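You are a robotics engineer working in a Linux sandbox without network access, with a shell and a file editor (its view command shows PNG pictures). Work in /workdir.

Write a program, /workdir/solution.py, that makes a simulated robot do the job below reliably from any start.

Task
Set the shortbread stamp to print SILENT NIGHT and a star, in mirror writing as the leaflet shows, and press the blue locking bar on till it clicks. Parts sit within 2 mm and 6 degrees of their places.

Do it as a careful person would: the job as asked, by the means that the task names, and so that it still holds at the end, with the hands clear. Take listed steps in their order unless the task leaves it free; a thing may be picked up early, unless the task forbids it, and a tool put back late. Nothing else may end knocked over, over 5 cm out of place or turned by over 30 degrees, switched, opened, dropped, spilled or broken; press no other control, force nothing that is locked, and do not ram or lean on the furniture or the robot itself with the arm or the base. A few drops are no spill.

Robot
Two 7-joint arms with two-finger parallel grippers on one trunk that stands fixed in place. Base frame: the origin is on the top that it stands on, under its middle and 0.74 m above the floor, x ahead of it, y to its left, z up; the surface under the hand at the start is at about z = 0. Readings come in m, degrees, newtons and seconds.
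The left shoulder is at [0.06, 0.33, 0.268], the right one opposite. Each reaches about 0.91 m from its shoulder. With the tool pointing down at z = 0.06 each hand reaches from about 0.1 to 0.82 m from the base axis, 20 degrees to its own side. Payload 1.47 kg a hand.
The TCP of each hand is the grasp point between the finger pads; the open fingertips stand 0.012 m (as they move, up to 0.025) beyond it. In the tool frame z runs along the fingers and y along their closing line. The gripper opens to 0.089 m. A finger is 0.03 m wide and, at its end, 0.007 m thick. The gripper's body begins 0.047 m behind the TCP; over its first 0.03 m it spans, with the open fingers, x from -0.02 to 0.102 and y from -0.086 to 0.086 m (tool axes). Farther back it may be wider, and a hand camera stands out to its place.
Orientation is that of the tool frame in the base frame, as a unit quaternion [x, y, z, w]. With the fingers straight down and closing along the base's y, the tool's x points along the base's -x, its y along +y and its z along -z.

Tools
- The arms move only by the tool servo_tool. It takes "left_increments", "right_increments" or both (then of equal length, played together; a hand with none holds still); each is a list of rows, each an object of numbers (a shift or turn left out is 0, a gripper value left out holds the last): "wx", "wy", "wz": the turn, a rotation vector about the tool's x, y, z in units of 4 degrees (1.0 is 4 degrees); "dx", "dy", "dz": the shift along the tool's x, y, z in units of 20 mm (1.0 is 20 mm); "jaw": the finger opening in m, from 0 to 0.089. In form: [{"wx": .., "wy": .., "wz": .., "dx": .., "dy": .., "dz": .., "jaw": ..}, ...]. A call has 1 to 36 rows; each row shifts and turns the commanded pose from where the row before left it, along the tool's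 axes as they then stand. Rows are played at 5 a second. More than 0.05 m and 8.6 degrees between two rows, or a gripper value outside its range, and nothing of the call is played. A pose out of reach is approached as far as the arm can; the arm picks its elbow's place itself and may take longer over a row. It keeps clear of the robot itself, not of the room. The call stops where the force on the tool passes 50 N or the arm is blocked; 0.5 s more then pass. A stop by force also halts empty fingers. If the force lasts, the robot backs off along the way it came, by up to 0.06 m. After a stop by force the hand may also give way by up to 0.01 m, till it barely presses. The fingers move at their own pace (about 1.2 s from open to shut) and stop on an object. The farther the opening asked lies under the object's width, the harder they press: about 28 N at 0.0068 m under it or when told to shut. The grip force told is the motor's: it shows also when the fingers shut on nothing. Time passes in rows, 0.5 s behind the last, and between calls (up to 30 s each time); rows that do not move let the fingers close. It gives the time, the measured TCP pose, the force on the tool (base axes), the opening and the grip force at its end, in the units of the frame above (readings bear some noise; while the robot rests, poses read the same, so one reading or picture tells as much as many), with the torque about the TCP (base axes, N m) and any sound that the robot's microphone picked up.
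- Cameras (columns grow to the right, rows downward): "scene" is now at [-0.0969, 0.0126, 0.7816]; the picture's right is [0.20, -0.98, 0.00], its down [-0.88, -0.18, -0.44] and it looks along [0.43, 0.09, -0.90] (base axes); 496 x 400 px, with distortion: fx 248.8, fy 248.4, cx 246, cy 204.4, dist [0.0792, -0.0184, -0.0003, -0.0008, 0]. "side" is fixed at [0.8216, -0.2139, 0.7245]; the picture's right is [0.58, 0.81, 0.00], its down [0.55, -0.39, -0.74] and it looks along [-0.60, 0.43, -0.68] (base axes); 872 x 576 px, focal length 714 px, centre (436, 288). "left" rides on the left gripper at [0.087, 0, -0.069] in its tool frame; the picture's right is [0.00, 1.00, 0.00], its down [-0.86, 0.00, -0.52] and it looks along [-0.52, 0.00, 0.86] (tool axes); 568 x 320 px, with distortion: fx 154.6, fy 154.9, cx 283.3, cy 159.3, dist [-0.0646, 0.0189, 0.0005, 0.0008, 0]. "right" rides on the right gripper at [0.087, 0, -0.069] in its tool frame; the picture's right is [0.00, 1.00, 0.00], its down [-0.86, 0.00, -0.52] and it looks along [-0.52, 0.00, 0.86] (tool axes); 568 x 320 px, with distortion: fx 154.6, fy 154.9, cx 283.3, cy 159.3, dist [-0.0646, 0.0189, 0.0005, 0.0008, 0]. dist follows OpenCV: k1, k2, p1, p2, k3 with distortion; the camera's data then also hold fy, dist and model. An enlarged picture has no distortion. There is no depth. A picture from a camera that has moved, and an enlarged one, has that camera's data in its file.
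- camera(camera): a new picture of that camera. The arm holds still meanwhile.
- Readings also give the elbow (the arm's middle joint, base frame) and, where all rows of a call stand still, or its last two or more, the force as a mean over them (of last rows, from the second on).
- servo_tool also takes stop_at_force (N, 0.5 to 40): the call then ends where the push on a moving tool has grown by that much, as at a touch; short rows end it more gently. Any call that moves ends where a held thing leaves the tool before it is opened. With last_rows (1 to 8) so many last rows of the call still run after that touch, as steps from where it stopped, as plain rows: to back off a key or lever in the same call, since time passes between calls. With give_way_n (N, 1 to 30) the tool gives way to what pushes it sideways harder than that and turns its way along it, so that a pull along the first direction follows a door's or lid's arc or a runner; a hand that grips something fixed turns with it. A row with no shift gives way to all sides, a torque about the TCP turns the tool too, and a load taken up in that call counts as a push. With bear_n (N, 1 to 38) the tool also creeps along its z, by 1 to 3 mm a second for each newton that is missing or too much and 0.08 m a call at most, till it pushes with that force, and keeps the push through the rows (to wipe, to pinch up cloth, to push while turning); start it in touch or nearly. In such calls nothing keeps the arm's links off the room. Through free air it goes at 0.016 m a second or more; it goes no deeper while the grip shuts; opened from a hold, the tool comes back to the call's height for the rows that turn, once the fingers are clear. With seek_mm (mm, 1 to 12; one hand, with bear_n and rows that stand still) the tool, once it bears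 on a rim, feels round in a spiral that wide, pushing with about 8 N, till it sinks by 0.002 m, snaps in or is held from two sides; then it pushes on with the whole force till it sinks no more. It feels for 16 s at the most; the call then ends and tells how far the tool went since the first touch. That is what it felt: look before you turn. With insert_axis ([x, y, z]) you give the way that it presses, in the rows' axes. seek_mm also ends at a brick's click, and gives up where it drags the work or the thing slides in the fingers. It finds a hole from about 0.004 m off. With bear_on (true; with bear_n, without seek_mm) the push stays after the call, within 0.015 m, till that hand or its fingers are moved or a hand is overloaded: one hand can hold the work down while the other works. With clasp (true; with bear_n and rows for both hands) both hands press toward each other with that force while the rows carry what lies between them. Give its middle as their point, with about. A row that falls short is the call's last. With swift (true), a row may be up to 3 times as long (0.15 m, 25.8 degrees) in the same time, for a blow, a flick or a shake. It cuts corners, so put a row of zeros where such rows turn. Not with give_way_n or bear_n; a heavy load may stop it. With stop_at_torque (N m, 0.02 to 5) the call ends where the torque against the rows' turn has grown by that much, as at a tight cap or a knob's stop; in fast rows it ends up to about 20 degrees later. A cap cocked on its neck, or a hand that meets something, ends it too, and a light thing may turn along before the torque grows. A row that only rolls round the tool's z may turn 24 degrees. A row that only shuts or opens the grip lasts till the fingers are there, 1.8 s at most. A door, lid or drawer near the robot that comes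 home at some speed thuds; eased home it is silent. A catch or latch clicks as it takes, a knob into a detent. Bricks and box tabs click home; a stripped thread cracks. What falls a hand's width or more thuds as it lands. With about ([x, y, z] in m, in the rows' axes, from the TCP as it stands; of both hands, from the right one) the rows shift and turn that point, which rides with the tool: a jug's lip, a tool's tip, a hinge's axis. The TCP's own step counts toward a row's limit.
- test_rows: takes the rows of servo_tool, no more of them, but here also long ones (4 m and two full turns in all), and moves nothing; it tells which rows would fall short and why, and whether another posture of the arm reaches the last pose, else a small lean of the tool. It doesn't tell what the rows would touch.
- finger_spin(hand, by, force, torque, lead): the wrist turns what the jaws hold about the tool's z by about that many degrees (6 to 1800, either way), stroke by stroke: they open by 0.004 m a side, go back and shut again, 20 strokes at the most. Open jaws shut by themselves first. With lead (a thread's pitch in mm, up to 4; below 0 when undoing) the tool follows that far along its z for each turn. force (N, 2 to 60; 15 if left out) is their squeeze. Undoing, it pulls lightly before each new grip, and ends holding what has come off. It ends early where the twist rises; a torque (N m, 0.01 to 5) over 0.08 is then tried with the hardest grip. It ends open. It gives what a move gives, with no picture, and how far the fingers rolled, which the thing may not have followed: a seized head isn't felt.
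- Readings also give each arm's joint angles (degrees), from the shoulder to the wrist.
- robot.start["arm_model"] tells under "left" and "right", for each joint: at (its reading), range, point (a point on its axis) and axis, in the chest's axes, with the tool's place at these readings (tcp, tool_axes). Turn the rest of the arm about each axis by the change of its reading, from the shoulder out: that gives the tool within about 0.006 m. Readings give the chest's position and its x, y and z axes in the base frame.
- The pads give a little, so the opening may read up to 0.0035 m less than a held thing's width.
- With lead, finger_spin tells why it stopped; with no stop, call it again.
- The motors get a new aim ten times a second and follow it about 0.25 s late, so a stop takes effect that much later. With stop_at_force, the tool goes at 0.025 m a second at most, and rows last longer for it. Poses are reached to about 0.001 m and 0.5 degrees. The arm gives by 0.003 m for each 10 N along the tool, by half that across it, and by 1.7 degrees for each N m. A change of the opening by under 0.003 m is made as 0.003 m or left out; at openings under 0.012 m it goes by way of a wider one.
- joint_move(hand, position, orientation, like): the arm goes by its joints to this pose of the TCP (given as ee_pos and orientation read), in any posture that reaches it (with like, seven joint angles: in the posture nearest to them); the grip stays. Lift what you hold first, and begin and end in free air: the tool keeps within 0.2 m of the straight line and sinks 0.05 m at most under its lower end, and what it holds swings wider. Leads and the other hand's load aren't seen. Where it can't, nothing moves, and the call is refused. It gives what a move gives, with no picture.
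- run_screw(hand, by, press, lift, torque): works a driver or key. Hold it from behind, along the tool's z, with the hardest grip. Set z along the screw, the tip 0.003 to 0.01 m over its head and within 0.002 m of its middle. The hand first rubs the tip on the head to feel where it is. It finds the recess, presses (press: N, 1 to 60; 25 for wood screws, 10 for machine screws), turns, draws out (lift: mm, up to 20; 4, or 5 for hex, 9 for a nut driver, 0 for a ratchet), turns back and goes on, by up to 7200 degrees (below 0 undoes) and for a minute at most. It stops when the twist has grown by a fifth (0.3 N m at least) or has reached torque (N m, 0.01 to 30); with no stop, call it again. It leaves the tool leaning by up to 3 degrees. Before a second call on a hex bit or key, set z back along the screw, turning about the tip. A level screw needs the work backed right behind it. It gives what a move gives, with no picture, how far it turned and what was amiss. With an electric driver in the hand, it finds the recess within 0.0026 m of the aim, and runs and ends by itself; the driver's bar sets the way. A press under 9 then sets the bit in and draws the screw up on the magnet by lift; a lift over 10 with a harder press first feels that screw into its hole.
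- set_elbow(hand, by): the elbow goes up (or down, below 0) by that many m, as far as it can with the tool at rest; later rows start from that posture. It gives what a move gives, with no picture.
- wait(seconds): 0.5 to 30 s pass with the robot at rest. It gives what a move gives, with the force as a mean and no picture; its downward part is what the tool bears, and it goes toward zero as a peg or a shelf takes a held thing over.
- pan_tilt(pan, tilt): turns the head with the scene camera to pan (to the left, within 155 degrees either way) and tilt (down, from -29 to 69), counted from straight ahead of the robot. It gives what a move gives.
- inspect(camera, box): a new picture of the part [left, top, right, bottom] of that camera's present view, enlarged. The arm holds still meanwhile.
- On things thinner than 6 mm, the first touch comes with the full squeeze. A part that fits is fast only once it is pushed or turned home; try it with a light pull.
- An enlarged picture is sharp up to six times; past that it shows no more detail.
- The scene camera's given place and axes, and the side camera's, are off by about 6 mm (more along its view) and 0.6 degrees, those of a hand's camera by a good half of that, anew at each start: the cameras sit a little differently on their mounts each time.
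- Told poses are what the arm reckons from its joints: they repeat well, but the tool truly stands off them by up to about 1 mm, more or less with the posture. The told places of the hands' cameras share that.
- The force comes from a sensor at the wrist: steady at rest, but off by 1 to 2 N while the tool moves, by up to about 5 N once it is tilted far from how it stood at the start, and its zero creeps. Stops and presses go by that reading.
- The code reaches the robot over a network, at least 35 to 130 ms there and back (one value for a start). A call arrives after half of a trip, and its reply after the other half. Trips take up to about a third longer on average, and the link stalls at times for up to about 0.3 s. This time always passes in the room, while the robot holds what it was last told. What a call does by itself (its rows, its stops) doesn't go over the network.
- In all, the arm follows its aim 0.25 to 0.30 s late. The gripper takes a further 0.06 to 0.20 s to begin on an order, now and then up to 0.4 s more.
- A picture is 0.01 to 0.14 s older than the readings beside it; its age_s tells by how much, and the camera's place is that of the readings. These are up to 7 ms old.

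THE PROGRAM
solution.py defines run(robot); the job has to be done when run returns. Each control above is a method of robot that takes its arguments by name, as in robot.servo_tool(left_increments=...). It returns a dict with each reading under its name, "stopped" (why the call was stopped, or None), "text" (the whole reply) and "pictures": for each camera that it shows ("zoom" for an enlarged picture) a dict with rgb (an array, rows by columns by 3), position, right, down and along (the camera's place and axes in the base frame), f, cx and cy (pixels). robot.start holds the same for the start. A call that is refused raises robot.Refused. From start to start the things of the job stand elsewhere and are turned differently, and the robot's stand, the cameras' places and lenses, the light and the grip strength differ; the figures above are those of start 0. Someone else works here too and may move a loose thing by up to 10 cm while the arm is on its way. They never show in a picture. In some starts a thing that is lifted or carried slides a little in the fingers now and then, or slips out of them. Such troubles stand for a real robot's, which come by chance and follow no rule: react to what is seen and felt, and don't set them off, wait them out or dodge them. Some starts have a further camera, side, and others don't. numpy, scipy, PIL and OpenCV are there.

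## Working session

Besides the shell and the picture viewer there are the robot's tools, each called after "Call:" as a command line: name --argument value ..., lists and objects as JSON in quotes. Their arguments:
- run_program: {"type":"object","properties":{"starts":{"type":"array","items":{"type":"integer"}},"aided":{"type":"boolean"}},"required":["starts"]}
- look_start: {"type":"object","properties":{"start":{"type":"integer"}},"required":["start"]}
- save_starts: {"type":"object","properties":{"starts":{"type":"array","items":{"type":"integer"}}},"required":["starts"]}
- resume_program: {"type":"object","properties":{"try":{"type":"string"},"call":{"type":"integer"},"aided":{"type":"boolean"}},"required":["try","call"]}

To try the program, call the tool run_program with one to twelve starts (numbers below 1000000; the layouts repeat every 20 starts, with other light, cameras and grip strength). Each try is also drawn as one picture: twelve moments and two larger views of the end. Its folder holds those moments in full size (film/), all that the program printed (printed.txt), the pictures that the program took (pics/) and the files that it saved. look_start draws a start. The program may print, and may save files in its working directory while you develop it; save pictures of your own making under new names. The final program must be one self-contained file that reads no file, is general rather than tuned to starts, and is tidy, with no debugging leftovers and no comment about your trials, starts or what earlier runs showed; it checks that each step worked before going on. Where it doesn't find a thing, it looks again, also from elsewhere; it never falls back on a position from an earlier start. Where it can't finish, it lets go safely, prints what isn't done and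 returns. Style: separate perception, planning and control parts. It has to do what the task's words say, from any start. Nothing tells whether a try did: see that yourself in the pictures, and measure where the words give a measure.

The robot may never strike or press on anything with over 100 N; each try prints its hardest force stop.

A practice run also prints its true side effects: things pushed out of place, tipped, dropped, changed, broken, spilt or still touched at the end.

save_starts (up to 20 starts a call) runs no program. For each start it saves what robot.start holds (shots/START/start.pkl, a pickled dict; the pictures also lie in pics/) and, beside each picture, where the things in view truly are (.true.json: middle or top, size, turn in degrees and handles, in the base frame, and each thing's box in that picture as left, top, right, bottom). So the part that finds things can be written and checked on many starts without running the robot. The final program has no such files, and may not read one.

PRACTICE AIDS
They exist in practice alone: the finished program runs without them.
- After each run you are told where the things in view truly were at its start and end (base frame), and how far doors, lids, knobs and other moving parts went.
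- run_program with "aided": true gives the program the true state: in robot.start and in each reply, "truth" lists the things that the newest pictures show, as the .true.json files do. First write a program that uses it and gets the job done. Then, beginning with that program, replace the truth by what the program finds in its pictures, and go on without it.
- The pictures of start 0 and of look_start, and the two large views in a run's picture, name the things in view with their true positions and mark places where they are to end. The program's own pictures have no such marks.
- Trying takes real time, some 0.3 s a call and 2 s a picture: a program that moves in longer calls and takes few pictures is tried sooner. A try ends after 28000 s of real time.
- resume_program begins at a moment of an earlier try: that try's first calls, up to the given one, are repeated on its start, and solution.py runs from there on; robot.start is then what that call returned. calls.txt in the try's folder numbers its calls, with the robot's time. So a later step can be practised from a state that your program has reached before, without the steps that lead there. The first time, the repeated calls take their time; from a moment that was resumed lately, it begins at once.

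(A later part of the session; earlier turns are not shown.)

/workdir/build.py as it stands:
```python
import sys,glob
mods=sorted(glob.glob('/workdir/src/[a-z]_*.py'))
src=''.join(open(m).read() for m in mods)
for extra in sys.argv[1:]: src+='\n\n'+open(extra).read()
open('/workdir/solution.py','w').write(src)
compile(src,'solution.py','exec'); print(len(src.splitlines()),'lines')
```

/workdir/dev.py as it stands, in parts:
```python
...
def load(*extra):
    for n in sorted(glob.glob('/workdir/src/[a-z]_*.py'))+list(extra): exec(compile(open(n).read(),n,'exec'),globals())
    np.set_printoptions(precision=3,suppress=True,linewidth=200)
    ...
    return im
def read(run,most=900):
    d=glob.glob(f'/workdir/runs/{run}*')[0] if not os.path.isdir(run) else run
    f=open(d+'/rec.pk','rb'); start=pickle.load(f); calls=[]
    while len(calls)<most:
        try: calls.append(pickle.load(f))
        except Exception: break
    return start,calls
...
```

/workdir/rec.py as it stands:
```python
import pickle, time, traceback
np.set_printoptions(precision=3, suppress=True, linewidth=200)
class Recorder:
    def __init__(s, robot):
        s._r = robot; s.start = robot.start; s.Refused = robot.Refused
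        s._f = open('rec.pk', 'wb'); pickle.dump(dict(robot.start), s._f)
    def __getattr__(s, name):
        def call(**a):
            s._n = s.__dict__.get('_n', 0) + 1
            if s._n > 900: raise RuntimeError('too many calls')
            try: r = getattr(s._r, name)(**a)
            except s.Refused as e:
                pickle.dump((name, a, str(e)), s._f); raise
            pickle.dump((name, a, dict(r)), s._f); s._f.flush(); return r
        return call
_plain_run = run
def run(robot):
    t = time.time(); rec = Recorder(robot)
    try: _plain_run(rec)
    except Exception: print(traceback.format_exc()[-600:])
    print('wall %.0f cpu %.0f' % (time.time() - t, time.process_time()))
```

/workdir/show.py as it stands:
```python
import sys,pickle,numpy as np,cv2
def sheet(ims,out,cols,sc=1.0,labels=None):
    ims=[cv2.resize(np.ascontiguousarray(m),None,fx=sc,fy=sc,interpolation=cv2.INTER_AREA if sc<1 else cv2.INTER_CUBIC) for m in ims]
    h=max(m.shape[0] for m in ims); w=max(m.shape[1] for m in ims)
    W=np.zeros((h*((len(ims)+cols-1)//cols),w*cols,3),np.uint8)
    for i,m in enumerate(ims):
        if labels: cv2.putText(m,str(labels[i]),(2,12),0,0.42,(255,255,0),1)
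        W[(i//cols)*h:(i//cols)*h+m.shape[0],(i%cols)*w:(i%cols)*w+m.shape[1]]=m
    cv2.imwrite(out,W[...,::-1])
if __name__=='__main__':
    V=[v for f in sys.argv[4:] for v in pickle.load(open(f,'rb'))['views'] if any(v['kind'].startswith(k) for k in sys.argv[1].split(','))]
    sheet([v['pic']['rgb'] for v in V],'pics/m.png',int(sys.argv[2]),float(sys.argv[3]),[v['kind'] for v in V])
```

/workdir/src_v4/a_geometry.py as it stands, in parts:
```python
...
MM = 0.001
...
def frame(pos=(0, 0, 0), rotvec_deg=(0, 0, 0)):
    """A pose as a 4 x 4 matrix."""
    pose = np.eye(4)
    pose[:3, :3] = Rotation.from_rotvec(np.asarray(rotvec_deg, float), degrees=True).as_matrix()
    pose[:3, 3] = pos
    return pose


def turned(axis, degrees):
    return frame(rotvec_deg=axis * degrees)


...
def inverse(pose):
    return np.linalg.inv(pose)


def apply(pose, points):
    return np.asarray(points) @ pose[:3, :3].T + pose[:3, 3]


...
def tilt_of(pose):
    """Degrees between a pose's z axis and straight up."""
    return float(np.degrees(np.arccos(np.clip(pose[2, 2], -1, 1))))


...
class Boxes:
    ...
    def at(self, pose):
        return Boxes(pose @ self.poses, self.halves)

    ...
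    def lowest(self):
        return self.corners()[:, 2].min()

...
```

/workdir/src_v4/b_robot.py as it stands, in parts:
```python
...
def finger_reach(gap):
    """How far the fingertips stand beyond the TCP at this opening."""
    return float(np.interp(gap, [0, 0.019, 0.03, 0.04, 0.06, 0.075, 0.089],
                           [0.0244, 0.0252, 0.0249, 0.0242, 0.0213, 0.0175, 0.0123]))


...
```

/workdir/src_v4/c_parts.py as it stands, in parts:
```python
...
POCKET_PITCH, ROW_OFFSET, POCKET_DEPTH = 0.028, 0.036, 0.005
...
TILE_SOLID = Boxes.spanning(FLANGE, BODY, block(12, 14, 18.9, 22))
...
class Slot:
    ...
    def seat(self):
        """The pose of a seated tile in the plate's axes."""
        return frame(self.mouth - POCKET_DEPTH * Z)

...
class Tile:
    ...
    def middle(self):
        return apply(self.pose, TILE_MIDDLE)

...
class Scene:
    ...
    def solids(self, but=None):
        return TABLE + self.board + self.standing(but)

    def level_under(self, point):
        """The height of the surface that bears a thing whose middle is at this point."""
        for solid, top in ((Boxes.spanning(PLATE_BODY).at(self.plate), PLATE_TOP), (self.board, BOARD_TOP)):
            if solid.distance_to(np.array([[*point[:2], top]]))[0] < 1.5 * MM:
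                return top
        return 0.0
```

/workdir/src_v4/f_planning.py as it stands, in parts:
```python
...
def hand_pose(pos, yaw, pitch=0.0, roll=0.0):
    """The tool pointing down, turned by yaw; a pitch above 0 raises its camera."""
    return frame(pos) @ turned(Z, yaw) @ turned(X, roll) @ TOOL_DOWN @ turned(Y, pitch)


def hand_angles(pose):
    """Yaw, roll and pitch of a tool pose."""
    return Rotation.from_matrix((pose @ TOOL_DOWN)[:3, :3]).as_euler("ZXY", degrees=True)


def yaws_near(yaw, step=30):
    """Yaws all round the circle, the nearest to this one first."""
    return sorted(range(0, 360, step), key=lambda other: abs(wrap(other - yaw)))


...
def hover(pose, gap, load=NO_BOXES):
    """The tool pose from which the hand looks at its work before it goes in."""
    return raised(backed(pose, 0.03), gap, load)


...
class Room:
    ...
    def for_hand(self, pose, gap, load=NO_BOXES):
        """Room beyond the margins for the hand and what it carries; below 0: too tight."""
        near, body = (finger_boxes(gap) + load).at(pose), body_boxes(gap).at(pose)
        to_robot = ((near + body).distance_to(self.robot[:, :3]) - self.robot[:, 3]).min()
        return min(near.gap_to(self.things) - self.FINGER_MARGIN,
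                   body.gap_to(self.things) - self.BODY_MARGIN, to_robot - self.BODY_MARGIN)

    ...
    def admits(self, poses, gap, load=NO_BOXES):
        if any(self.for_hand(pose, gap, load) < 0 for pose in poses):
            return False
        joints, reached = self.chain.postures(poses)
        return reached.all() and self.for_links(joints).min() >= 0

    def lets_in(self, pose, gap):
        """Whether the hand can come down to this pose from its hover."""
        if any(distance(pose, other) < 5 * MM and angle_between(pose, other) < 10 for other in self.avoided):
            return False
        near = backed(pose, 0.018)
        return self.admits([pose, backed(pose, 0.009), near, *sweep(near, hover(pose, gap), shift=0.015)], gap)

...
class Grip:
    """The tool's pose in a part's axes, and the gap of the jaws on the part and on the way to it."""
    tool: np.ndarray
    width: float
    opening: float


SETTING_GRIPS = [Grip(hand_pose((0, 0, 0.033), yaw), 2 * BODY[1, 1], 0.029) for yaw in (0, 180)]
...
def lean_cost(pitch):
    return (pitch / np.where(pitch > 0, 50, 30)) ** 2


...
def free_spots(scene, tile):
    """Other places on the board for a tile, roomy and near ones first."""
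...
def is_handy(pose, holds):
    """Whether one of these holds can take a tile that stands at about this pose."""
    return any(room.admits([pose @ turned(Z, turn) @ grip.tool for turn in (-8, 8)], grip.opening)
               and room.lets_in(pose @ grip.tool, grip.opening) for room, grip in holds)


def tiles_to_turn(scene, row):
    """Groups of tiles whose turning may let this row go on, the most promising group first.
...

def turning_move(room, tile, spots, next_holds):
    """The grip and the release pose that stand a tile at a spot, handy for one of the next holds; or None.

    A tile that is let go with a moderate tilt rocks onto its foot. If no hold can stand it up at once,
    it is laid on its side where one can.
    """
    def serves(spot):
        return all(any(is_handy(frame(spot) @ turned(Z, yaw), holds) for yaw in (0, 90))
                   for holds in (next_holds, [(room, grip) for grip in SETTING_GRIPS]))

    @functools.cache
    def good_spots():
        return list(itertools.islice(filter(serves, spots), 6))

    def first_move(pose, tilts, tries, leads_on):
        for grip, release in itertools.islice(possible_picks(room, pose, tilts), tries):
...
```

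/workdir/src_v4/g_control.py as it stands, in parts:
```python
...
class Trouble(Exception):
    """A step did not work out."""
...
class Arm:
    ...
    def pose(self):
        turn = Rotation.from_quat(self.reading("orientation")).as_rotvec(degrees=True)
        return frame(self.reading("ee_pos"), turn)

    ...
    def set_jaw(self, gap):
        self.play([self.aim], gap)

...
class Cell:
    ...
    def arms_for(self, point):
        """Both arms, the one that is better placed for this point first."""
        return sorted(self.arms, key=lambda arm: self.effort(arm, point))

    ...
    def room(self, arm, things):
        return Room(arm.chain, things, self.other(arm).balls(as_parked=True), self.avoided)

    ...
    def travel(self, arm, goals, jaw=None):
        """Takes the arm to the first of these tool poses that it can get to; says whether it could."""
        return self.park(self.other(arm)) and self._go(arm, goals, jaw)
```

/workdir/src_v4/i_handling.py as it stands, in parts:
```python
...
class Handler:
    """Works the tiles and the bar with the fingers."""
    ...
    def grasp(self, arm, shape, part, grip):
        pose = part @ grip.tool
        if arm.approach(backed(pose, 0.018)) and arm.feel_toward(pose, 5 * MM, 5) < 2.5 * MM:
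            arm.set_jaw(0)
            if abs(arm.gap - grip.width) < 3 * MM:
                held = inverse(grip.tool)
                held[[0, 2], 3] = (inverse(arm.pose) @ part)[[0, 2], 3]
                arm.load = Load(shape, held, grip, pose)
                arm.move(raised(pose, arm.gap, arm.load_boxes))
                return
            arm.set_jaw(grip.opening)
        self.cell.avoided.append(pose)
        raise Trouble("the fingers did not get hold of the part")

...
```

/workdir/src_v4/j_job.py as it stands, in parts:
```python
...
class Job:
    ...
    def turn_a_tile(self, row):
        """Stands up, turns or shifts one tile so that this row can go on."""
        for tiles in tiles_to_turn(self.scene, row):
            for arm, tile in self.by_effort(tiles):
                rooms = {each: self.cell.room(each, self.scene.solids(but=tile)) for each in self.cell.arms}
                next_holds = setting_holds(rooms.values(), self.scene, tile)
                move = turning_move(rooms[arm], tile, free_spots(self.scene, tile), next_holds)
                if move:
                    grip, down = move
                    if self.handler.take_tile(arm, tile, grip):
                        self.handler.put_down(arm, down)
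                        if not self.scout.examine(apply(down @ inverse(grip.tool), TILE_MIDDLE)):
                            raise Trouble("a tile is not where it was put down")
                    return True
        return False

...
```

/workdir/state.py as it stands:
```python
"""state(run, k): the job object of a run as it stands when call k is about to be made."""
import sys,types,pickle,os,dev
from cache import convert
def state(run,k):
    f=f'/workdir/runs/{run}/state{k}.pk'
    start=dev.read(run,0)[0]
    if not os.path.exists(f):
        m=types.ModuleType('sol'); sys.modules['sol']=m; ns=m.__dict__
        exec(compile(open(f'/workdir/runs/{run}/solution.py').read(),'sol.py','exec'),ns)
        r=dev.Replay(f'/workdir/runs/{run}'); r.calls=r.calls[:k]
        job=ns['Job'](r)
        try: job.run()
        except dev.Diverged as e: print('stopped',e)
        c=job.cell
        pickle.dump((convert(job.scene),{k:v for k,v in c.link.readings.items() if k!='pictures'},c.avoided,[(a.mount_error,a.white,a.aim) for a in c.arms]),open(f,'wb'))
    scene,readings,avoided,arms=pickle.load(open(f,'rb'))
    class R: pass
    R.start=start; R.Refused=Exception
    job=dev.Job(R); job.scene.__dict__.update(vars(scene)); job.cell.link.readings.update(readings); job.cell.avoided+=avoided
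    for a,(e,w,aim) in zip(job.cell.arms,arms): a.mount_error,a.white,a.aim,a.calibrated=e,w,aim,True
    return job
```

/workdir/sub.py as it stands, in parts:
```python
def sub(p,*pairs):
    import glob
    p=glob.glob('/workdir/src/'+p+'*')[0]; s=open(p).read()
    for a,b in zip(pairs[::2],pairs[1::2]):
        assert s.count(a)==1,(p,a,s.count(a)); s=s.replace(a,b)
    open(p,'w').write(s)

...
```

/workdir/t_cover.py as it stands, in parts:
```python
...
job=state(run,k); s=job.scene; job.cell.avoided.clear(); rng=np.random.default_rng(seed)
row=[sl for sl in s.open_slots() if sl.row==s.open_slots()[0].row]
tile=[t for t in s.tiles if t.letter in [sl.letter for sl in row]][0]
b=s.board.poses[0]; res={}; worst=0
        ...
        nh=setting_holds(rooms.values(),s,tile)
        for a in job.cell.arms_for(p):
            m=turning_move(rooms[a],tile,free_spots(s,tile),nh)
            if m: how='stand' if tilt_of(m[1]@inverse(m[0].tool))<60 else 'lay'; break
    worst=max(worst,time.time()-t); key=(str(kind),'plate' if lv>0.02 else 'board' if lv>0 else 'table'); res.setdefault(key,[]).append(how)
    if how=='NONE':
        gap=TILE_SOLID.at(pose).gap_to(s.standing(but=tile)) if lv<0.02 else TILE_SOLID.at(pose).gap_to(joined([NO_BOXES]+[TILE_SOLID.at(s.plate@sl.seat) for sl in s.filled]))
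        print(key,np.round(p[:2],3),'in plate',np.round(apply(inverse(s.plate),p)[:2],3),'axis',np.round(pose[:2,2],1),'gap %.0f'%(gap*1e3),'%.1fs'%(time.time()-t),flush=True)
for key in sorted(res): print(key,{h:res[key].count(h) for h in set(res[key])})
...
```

```bash
cd /workdir; sed -i 's/^tile=\[t for t in s.tiles if t.letter in \[sl.letter for sl in row\]\]\[0\]/tile=([t for t in s.tiles if t.letter in [sl.letter for sl in row]]+[None])[0]\nif tile is None: tile=Tile(np.eye(4),row[0].letter); s.tiles.append(tile)\nprint(len(s.filled),tile.letter)/' t_cover.py; timeout 400 python3 t_cover.py 025_start217 150 150 2 > /tmp/c2.txt 2>&1; cat /tmp/c1.txt /tmp/c2.txt
```

```text
Trouble: a tile is not where it was.
stopped end
('side', 'table') [ 0.142 -0.264] in plate [ 0.27  -0.115] axis [0.9 0.4] gap 5 2.6s
('side', 'table') [ 0.126 -0.224] in plate [ 0.23  -0.131] axis [ 1. -0.] gap 47 0.7s
('head', 'table') [ 0.133 -0.077] in plate [ 0.083 -0.123] axis [-0.  0.] gap 45 0.2s
('side', 'table') [0.145 0.269] in plate [-0.263 -0.108] axis [ 0.1 -1. ] gap 50 0.3s
('side', 'plate') [ 0.313 -0.072] in plate [0.08  0.057] axis [-0.5 -0.8] gap -1 0.4s
('side', 'board') [ 0.286 -0.109] in plate [0.116 0.03 ] axis [-0.5  0.8] gap 7 0.4s
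('side', 'plate') [ 0.255 -0.025] in plate [ 0.032 -0.   ] axis [ 0.2 -1. ] gap 11 0.5s
('side', 'plate') [ 0.318 -0.077] in plate [0.085 0.063] axis [-0.5 -0.9] gap 6 0.4s
('side', 'plate') [0.317 0.06 ] in plate [-0.052  0.063] axis [0.2 1. ] gap 1 0.4s
('side', 'board') [0.273 0.116] in plate [-0.108  0.019] axis [-0.7 -0.7] gap -0 0.4s
('side', 'board') [0.157 0.338] in plate [-0.331 -0.095] axis [-1.   0.2] gap 50 0.5s
('side', 'board') [ 0.425 -0.09 ] in plate [0.099 0.169] axis [-0.2  1. ] gap 4 0.3s
('head', 'plate') [ 0.229 -0.055] in plate [ 0.062 -0.026] axis [0. 0.] gap 1 0.1s
('side', 'plate') [0.304 0.102] in plate [-0.094  0.05 ] axis [-0.9  0.3] gap 4 0.4s
('side', 'board') [ 0.291 -0.108] in plate [0.116 0.035] axis [ 0.4 -0.9] gap 5 0.4s
('head', 'table') [ 0.446 -0.003] in plate [0.012 0.191] axis [-0. -0.] gap 3 0.1s
5 E
('head', 'table') [ 0.139 -0.05 ] in plate [-0.116 -0.045] axis [-0.  0.] gap 5 0.1s
('side', 'plate') [0.232 0.035] in plate [-0.018  0.034] axis [0.5 0.9] gap -0 0.4s
('up', 'table') [ 0.145 -0.291] in plate [-0.124 -0.286] axis [0. 0.] gap 31 1.9s
('side', 'board') [ 0.255 -0.084] in plate [-0.002 -0.086] axis [0.9 0.4] gap 12 0.3s
('side', 'board') [0.328 0.091] in plate [0.082 0.084] axis [-0.9 -0.4] gap 10 0.4s
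('side', 'table') [0.125 0.029] in plate [-0.124  0.035] axis [-0.4  0.9] gap 14 0.3s
('head', 'table') [ 0.458 -0.044] in plate [ 0.203 -0.059] axis [-0.  0.] gap 11 0.2s
('head', 'table') [ 0.144 -0.33 ] in plate [-0.129 -0.325] axis [-0.  0.] gap 35 0.1s
('side', 'board') [ 0.187 -0.081] in plate [-0.07  -0.079] axis [-0.8 -0.6] gap 1 0.3s
('side', 'plate') [0.297 0.013] in plate [0.046 0.008] axis [0.9 0.4] gap 5 0.4s
('side', 'plate') [0.232 0.026] in plate [-0.017  0.025] axis [-0.4  0.9] gap 3 0.4s
('side', 'table') [ 0.14  -0.004] in plate [-0.112  0.001] axis [ 0.4 -0.9] gap 5 0.4s
('head', 'board') {'lay': 16}
('head', 'plate') {'lay': 9}
('head', 'table') {'lay': 1, 'NONE': 3}
('side', 'board') {'lay': 13, 'NONE': 3, 'stand': 41}
('side', 'plate') {'lay': 2, 'NONE': 3, 'stand': 21}
('side', 'table') {'lay': 4, 'NONE': 2, 'stand': 4}
('up', 'board') {'direct': 10, 'stand': 6}
('up', 'plate') {'direct': 7, 'stand': 1}
('up', 'table') {'direct': 2, 'NONE': 1, 'stand': 1}
worst 2.7633728981018066
```

```bash
cd /workdir; python3 - <<'E'
from sub import *
sub('f_','''    """The tool's pose in a part's axes, and the gap of the jaws on the part and on the way to it."""
    tool: np.ndarray
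    width: float
    opening: float
''','''    """The tool's pose in a part's axes, and the gap of the jaws on the part (within play) and on the way to it."""
    tool: np.ndarray
    width: float
    opening: float
    play: float = 3 * MM
''',
'''def turning_move(room, tile, spots, next_holds):''','''def serving_spots(room, spots, next_holds):
    """The first few spots at which a tile is handy both for this arm and for one of the next holds."""
    def serves(spot):
        return all(any(is_handy(frame(spot) @ turned(Z, yaw), holds) for yaw in (0, 90))
                   for holds in (next_holds, [(room, grip) for grip in SETTING_GRIPS]))

    return list(itertools.islice(filter(serves, spots), 6))


def turning_move(room, tile, spots, next_holds):''',
'''    def serves(spot):
        return all(any(is_handy(frame(spot) @ turned(Z, yaw), holds) for yaw in (0, 90))
                   for holds in (next_holds, [(room, grip) for grip in SETTING_GRIPS]))

    @functools.cache
    def good_spots():
        return list(itertools.islice(filter(serves, spots), 6))

''','''    good_spots = functools.cache(lambda: serving_spots(room, spots, next_holds))

''')
open('src/f_planning.py','a').write('''

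def pinches(tile):
    """Grips that close on a tile from any side, whether or not they are square to it; the surest first."""
    corners, rated = TILE_SOLID.at(tile.pose).corners(), []
    choices = range(0, 360, 15), (0, 20, -20, 40), (0, 4, -4, 8, -8, 11, -11), (6, 3, 0, -3)
    for yaw, pitch, across, deep in itertools.product(*choices):
        tool = hand_pose(tile.middle, yaw, pitch) @ frame((across * MM, 0, deep * MM - finger_reach(0.03)))
        span = apply(inverse(tool), corners)[:, 1]
        tool = inverse(tile.pose) @ tool @ frame((span.min() + span.max()) / 2 * Y)
        cost = np.ptp(span) / (8 * MM) + (across / 7) ** 2 + ((6 - deep) / 6) ** 2 + lean_cost(pitch)
        rated.append((cost, Grip(tool, 0.026, np.ptp(span) + 0.011, play=0.012)))
    return [grip for _, grip in sorted(rated, key=lambda pair: pair[0])]


def freeing_move(room, tile, spots, next_holds):
    """The grip and the release pose that take a hemmed-in tile, as it lies, to an open spot; or None."""
    roomy = (grip for grip in pinches(tile) if room.for_hand(tile.pose @ grip.tool, grip.opening) > 0.7 * MM
             and room.lets_in(tile.pose @ grip.tool, grip.opening))
    grips, under = list(itertools.islice(roomy, 4)), np.append(tile.middle[:2], TILE_SOLID.at(tile.pose).lowest())
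    good_spots = serving_spots(room, spots, next_holds) if grips else []
    for grip, spot, turn in itertools.product(grips, good_spots, yaws_near(0)):
        down = frame(spot) @ turned(Z, turn) @ frame(-under) @ tile.pose @ grip.tool
        if room.lets_in(down, grip.opening):
            return grip, down
    return None
''')
sub('i_','abs(arm.gap - grip.width) < 3 * MM','abs(arm.gap - grip.width) < grip.play')
sub('j_','''        for tiles in tiles_to_turn(self.scene, row):
''','''        for plan, tiles in itertools.product((turning_move, freeing_move), tiles_to_turn(self.scene, row)):
''','move = turning_move(rooms[arm]','move = plan(rooms[arm]')
s=open('t_cover.py').read()
s=s.replace("    worst=max(","""        else:
            for a in job.cell.arms_for(p):
                m=freeing_move(rooms[a],tile,free_spots(s,tile),nh)
                if m:
                    how='free'; T=pose@m[0].tool; loc=apply(inverse(T),tile.middle)
                    print('   free',kind,np.round(p[:2],3),'ang',np.round(hand_angles(T)),'across %.0f deep %.0f open %.0f'%(loc[0]*1e3,(finger_reach(.03)-loc[2])*1e3,m[0].opening*1e3),'%.1fs'%(time.time()-t)); break
    worst=max(""")
open('t_cover.py','w').write(s)
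E
tail -c 300 src/f_planning.py; head -c 200 src/g_control.py; (timeout 560 python3 t_cover.py 025_start212 250 150 1 > /tmp/c1.txt 2>&1 &); timeout 560 python3 t_cover.py 025_start217 150 150 2 > /tmp/c2.txt 2>&1; sleep 25; cat /tmp/c1.txt /tmp/c2.txt
```

```text
s(room, spots, next_holds) if grips else []
    for grip, spot, turn in itertools.product(grips, good_spots, yaws_near(0)):
        down = frame(spot) @ turned(Z, turn) @ frame(-under) @ tile.pose @ grip.tool
        if room.lets_in(down, grip.opening):
            return grip, down
    return None


# =============================================================================
# Control: the arms
# =============================================================================

class Trouble(Exc10 G
('side', 'table') [ 0.142 -0.264] in plate [ 0.27  -0.115] axis [0.9 0.4] gap 5 5.0s
('side', 'table') [ 0.126 -0.224] in plate [ 0.23  -0.131] axis [ 1. -0.] gap 47 7.3s
   free head [ 0.133 -0.077] ang [135.   0.  -0.] across -0 deep -0 open 33 0.8s
('side', 'table') [0.145 0.269] in plate [-0.263 -0.108] axis [ 0.1 -1. ] gap 50 3.6s
   free side [ 0.313 -0.072] ang [-30.   0.  -0.] across 0 deep 6 open 36 0.8s
   free side [ 0.286 -0.109] ang [-120.    0.   40.] across -4 deep 0 open 42 2.0s
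   free side [ 0.255 -0.025] ang [-0.  0. -0.] across 0 deep 6 open 40 0.9s
   free side [ 0.318 -0.077] ang [150.   0.  -0.] across 0 deep 6 open 37 0.9s
   free side [0.317 0.06 ] ang [-0.  0. -0.] across 0 deep 6 open 39 0.9s
   free side [0.273 0.116] ang [90.  0. -0.] across 8 deep 6 open 41 1.4s
('side', 'board') [0.157 0.338] in plate [-0.331 -0.095] axis [-1.   0.2] gap 50 5.4s
   free side [ 0.425 -0.09 ] ang [-45.   0.  -0.] across 0 deep 6 open 41 1.3s
   free head [ 0.229 -0.055] ang [-45.   0.  -0.] across 0 deep 6 open 42 0.8s
   free side [0.304 0.102] ang [-105.    0.   -0.] across 0 deep 6 open 36 1.5s
   free side [ 0.291 -0.108] ang [-90.   0.  20.] across -8 deep -0 open 39 2.9s
   free head [ 0.446 -0.003] ang [-0.  0. -0.] across -4 deep -0 open 42 1.1s
('side', 'table') [ 0.142 -0.338] in plate [ 0.344 -0.116] axis [ 0.9 -0.3] gap 28 3.9s
5 E
   free head [ 0.139 -0.05 ] ang [180.   0.  -0.] across 0 deep 6 open 42 0.6s
   free side [0.232 0.035] ang [165.   0.  -0.] across 0 deep 6 open 39 0.8s
('up', 'table') [ 0.145 -0.291] in plate [-0.124 -0.286] axis [0. 0.] gap 31 5.2s
   free side [ 0.255 -0.084] ang [105.   0.  -0.] across 0 deep 6 open 38 0.7s
   free side [0.328 0.091] ang [90.  0. -0.] across 0 deep 6 open 41 0.9s
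   free side [0.125 0.029] ang [-150.    0.   -0.] across -0 deep 6 open 37 1.9s
   free head [ 0.458 -0.044] ang [-0.  0. -0.] across 4 deep 6 open 43 0.8s
('head', 'table') [ 0.144 -0.33 ] in plate [-0.129 -0.325] axis [-0.  0.] gap 35 3.3s
   free side [ 0.187 -0.081] ang [90.  0. -0.] across -4 deep 6 open 41 1.1s
   free side [0.297 0.013] ang [105.   0.  20.] across -8 deep -0 open 39 1.8s
   free side [0.232 0.026] ang [ 0.  0. -0.] across 4 deep 6 open 41 0.9s
   free side [ 0.14  -0.004] ang [180.   0.  -0.] across 4 deep 6 open 41 2.2s
('head', 'board') {'lay': 16}
('head', 'plate') {'lay': 9}
('head', 'table') {'free': 2, 'lay': 1, 'NONE': 1}
('side', 'board') {'free': 3, 'lay': 13, 'stand': 41}
('side', 'plate') {'free': 3, 'lay': 2, 'stand': 21}
('side', 'table') {'free': 2, 'lay': 4, 'stand': 4}
('up', 'board') {'direct': 10, 'stand': 6}
('up', 'plate') {'direct': 7, 'stand': 1}
('up', 'table') {'direct': 2, 'NONE': 1, 'stand': 1}
worst 5.148469686508179
```

```bash
cd /workdir; cat > t_foot.py <<'E'
import dev; dev.load(); from dev import *
from state import state
job=state('025_start212',250); s=job.scene; job.cell.avoided.clear()
tile=s.tiles[0]
for p in [(0.142,-0.264),(0.126,-0.224),(0.145,0.269),(0.157,0.338),(0.142,-0.338),(0.145,-0.291),(0.135,-0.33),(0.17,-0.33)]:
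    lv=s.level_under(np.array([*p,0]))
    tile.pose=frame([*p,lv]); arm=job.cell.arms[p[1]>0]; room=job.cell.room(arm,s.solids(but=tile))
    out=[]
    for pitch in (-32,-20,0,20,40,50,60):
        n=[0,0,0]
        for yaw in range(0,360,15):
            T=hand_pose(tile.middle,yaw,pitch)@frame((0,0,0.003-finger_reach(0.03)))
            if room.for_hand(T,0.04)>0:
                n[0]+=1
                if room.admits([T],0.04):
                    n[1]+=1; n[2]+=room.lets_in(T,0.04)
        out.append(f'{pitch}:{n[0]}/{n[1]}/{n[2]}')
    print(p,lv,*out)
E
python3 t_foot.py
```

```text
(0.142, -0.264) 0.0 -32:0/0/0 -20:0/0/0 0:0/0/0 20:0/0/0 40:0/0/0 50:0/0/0 60:0/0/0
(0.126, -0.224) 0.0 -32:0/0/0 -20:8/0/0 0:1/0/0 20:6/0/0 40:0/0/0 50:0/0/0 60:0/0/0
(0.145, 0.269) 0.0 -32:0/0/0 -20:0/0/0 0:0/0/0 20:0/0/0 40:0/0/0 50:0/0/0 60:0/0/0
(0.157, 0.338) 0.01 -32:0/0/0 -20:2/0/0 0:0/0/0 20:0/0/0 40:0/0/0 50:0/0/0 60:0/0/0
(0.142, -0.338) 0.0 -32:0/0/0 -20:0/0/0 0:0/0/0 20:0/0/0 40:0/0/0 50:0/0/0 60:0/0/0
(0.145, -0.291) 0.0 -32:0/0/0 -20:0/0/0 0:0/0/0 20:0/0/0 40:0/0/0 50:0/0/0 60:0/0/0
(0.135, -0.33) 0.0 -32:0/0/0 -20:0/0/0 0:0/0/0 20:0/0/0 40:0/0/0 50:0/0/0 60:0/0/0
(0.17, -0.33) 0.01 -32:0/0/0 -20:9/0/0 0:0/0/0 20:2/0/0 40:0/0/0 50:0/0/0 60:0/0/0
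```

```bash
cd /workdir; sed -i 's/s._n > 900/s._n > 1500/' rec.py; sed -i 's/most=900/most=1500/' dev.py; cat > drops.py <<'E'
_insert = Handler.insert
def _dropping(self, arm, seat, depth, zoom):
    st = self.__dict__.setdefault('_st', {})
    if not st:
        st['rng'] = np.random.default_rng(int(np.sum(self.cell.link.robot.start['pictures']['left']['rgb'], dtype=np.int64)) % 2**31)
        st['seen'] = set()
    key, rng = tuple(np.round(seat[:2, 3], 3)), st['rng']
    if depth == POCKET_DEPTH and key not in st['seen']:
        st['seen'].add(key)
        if rng.random() < 0.45:
            base = hover(self.scene.plate @ seat @ inverse(arm.load.held), arm.load.grip.opening, arm.load_boxes)
            goals = []
            for _ in range(12):
                p = apply(self.scene.plate, [rng.uniform(-0.115, 0.115), rng.uniform(-0.08, 0.08), 0])
                goals.append(hand_pose((p[0], p[1], base[2, 3] + rng.uniform(0.004, 0.03)), hand_angles(base)[0] + rng.uniform(-45, 45), rng.uniform(-12, 12)))
            if self.cell.travel(arm, goals):
                arm.load = None
                arm.set_jaw(0.04)
                raise Trouble('DROP')
    return _insert(self, arm, seat, depth, zoom)
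Handler.insert = _dropping
_free = freeing_move
def freeing_move(room, tile, spots, next_holds):
    m = _free(room, tile, spots, next_holds)
    if m: print('free', tile.letter, np.round(tile.middle, 3), round(tilt_of(tile.pose)))
    return m
E
python3 build.py drops.py rec.py
```

```text
2321 lines
```

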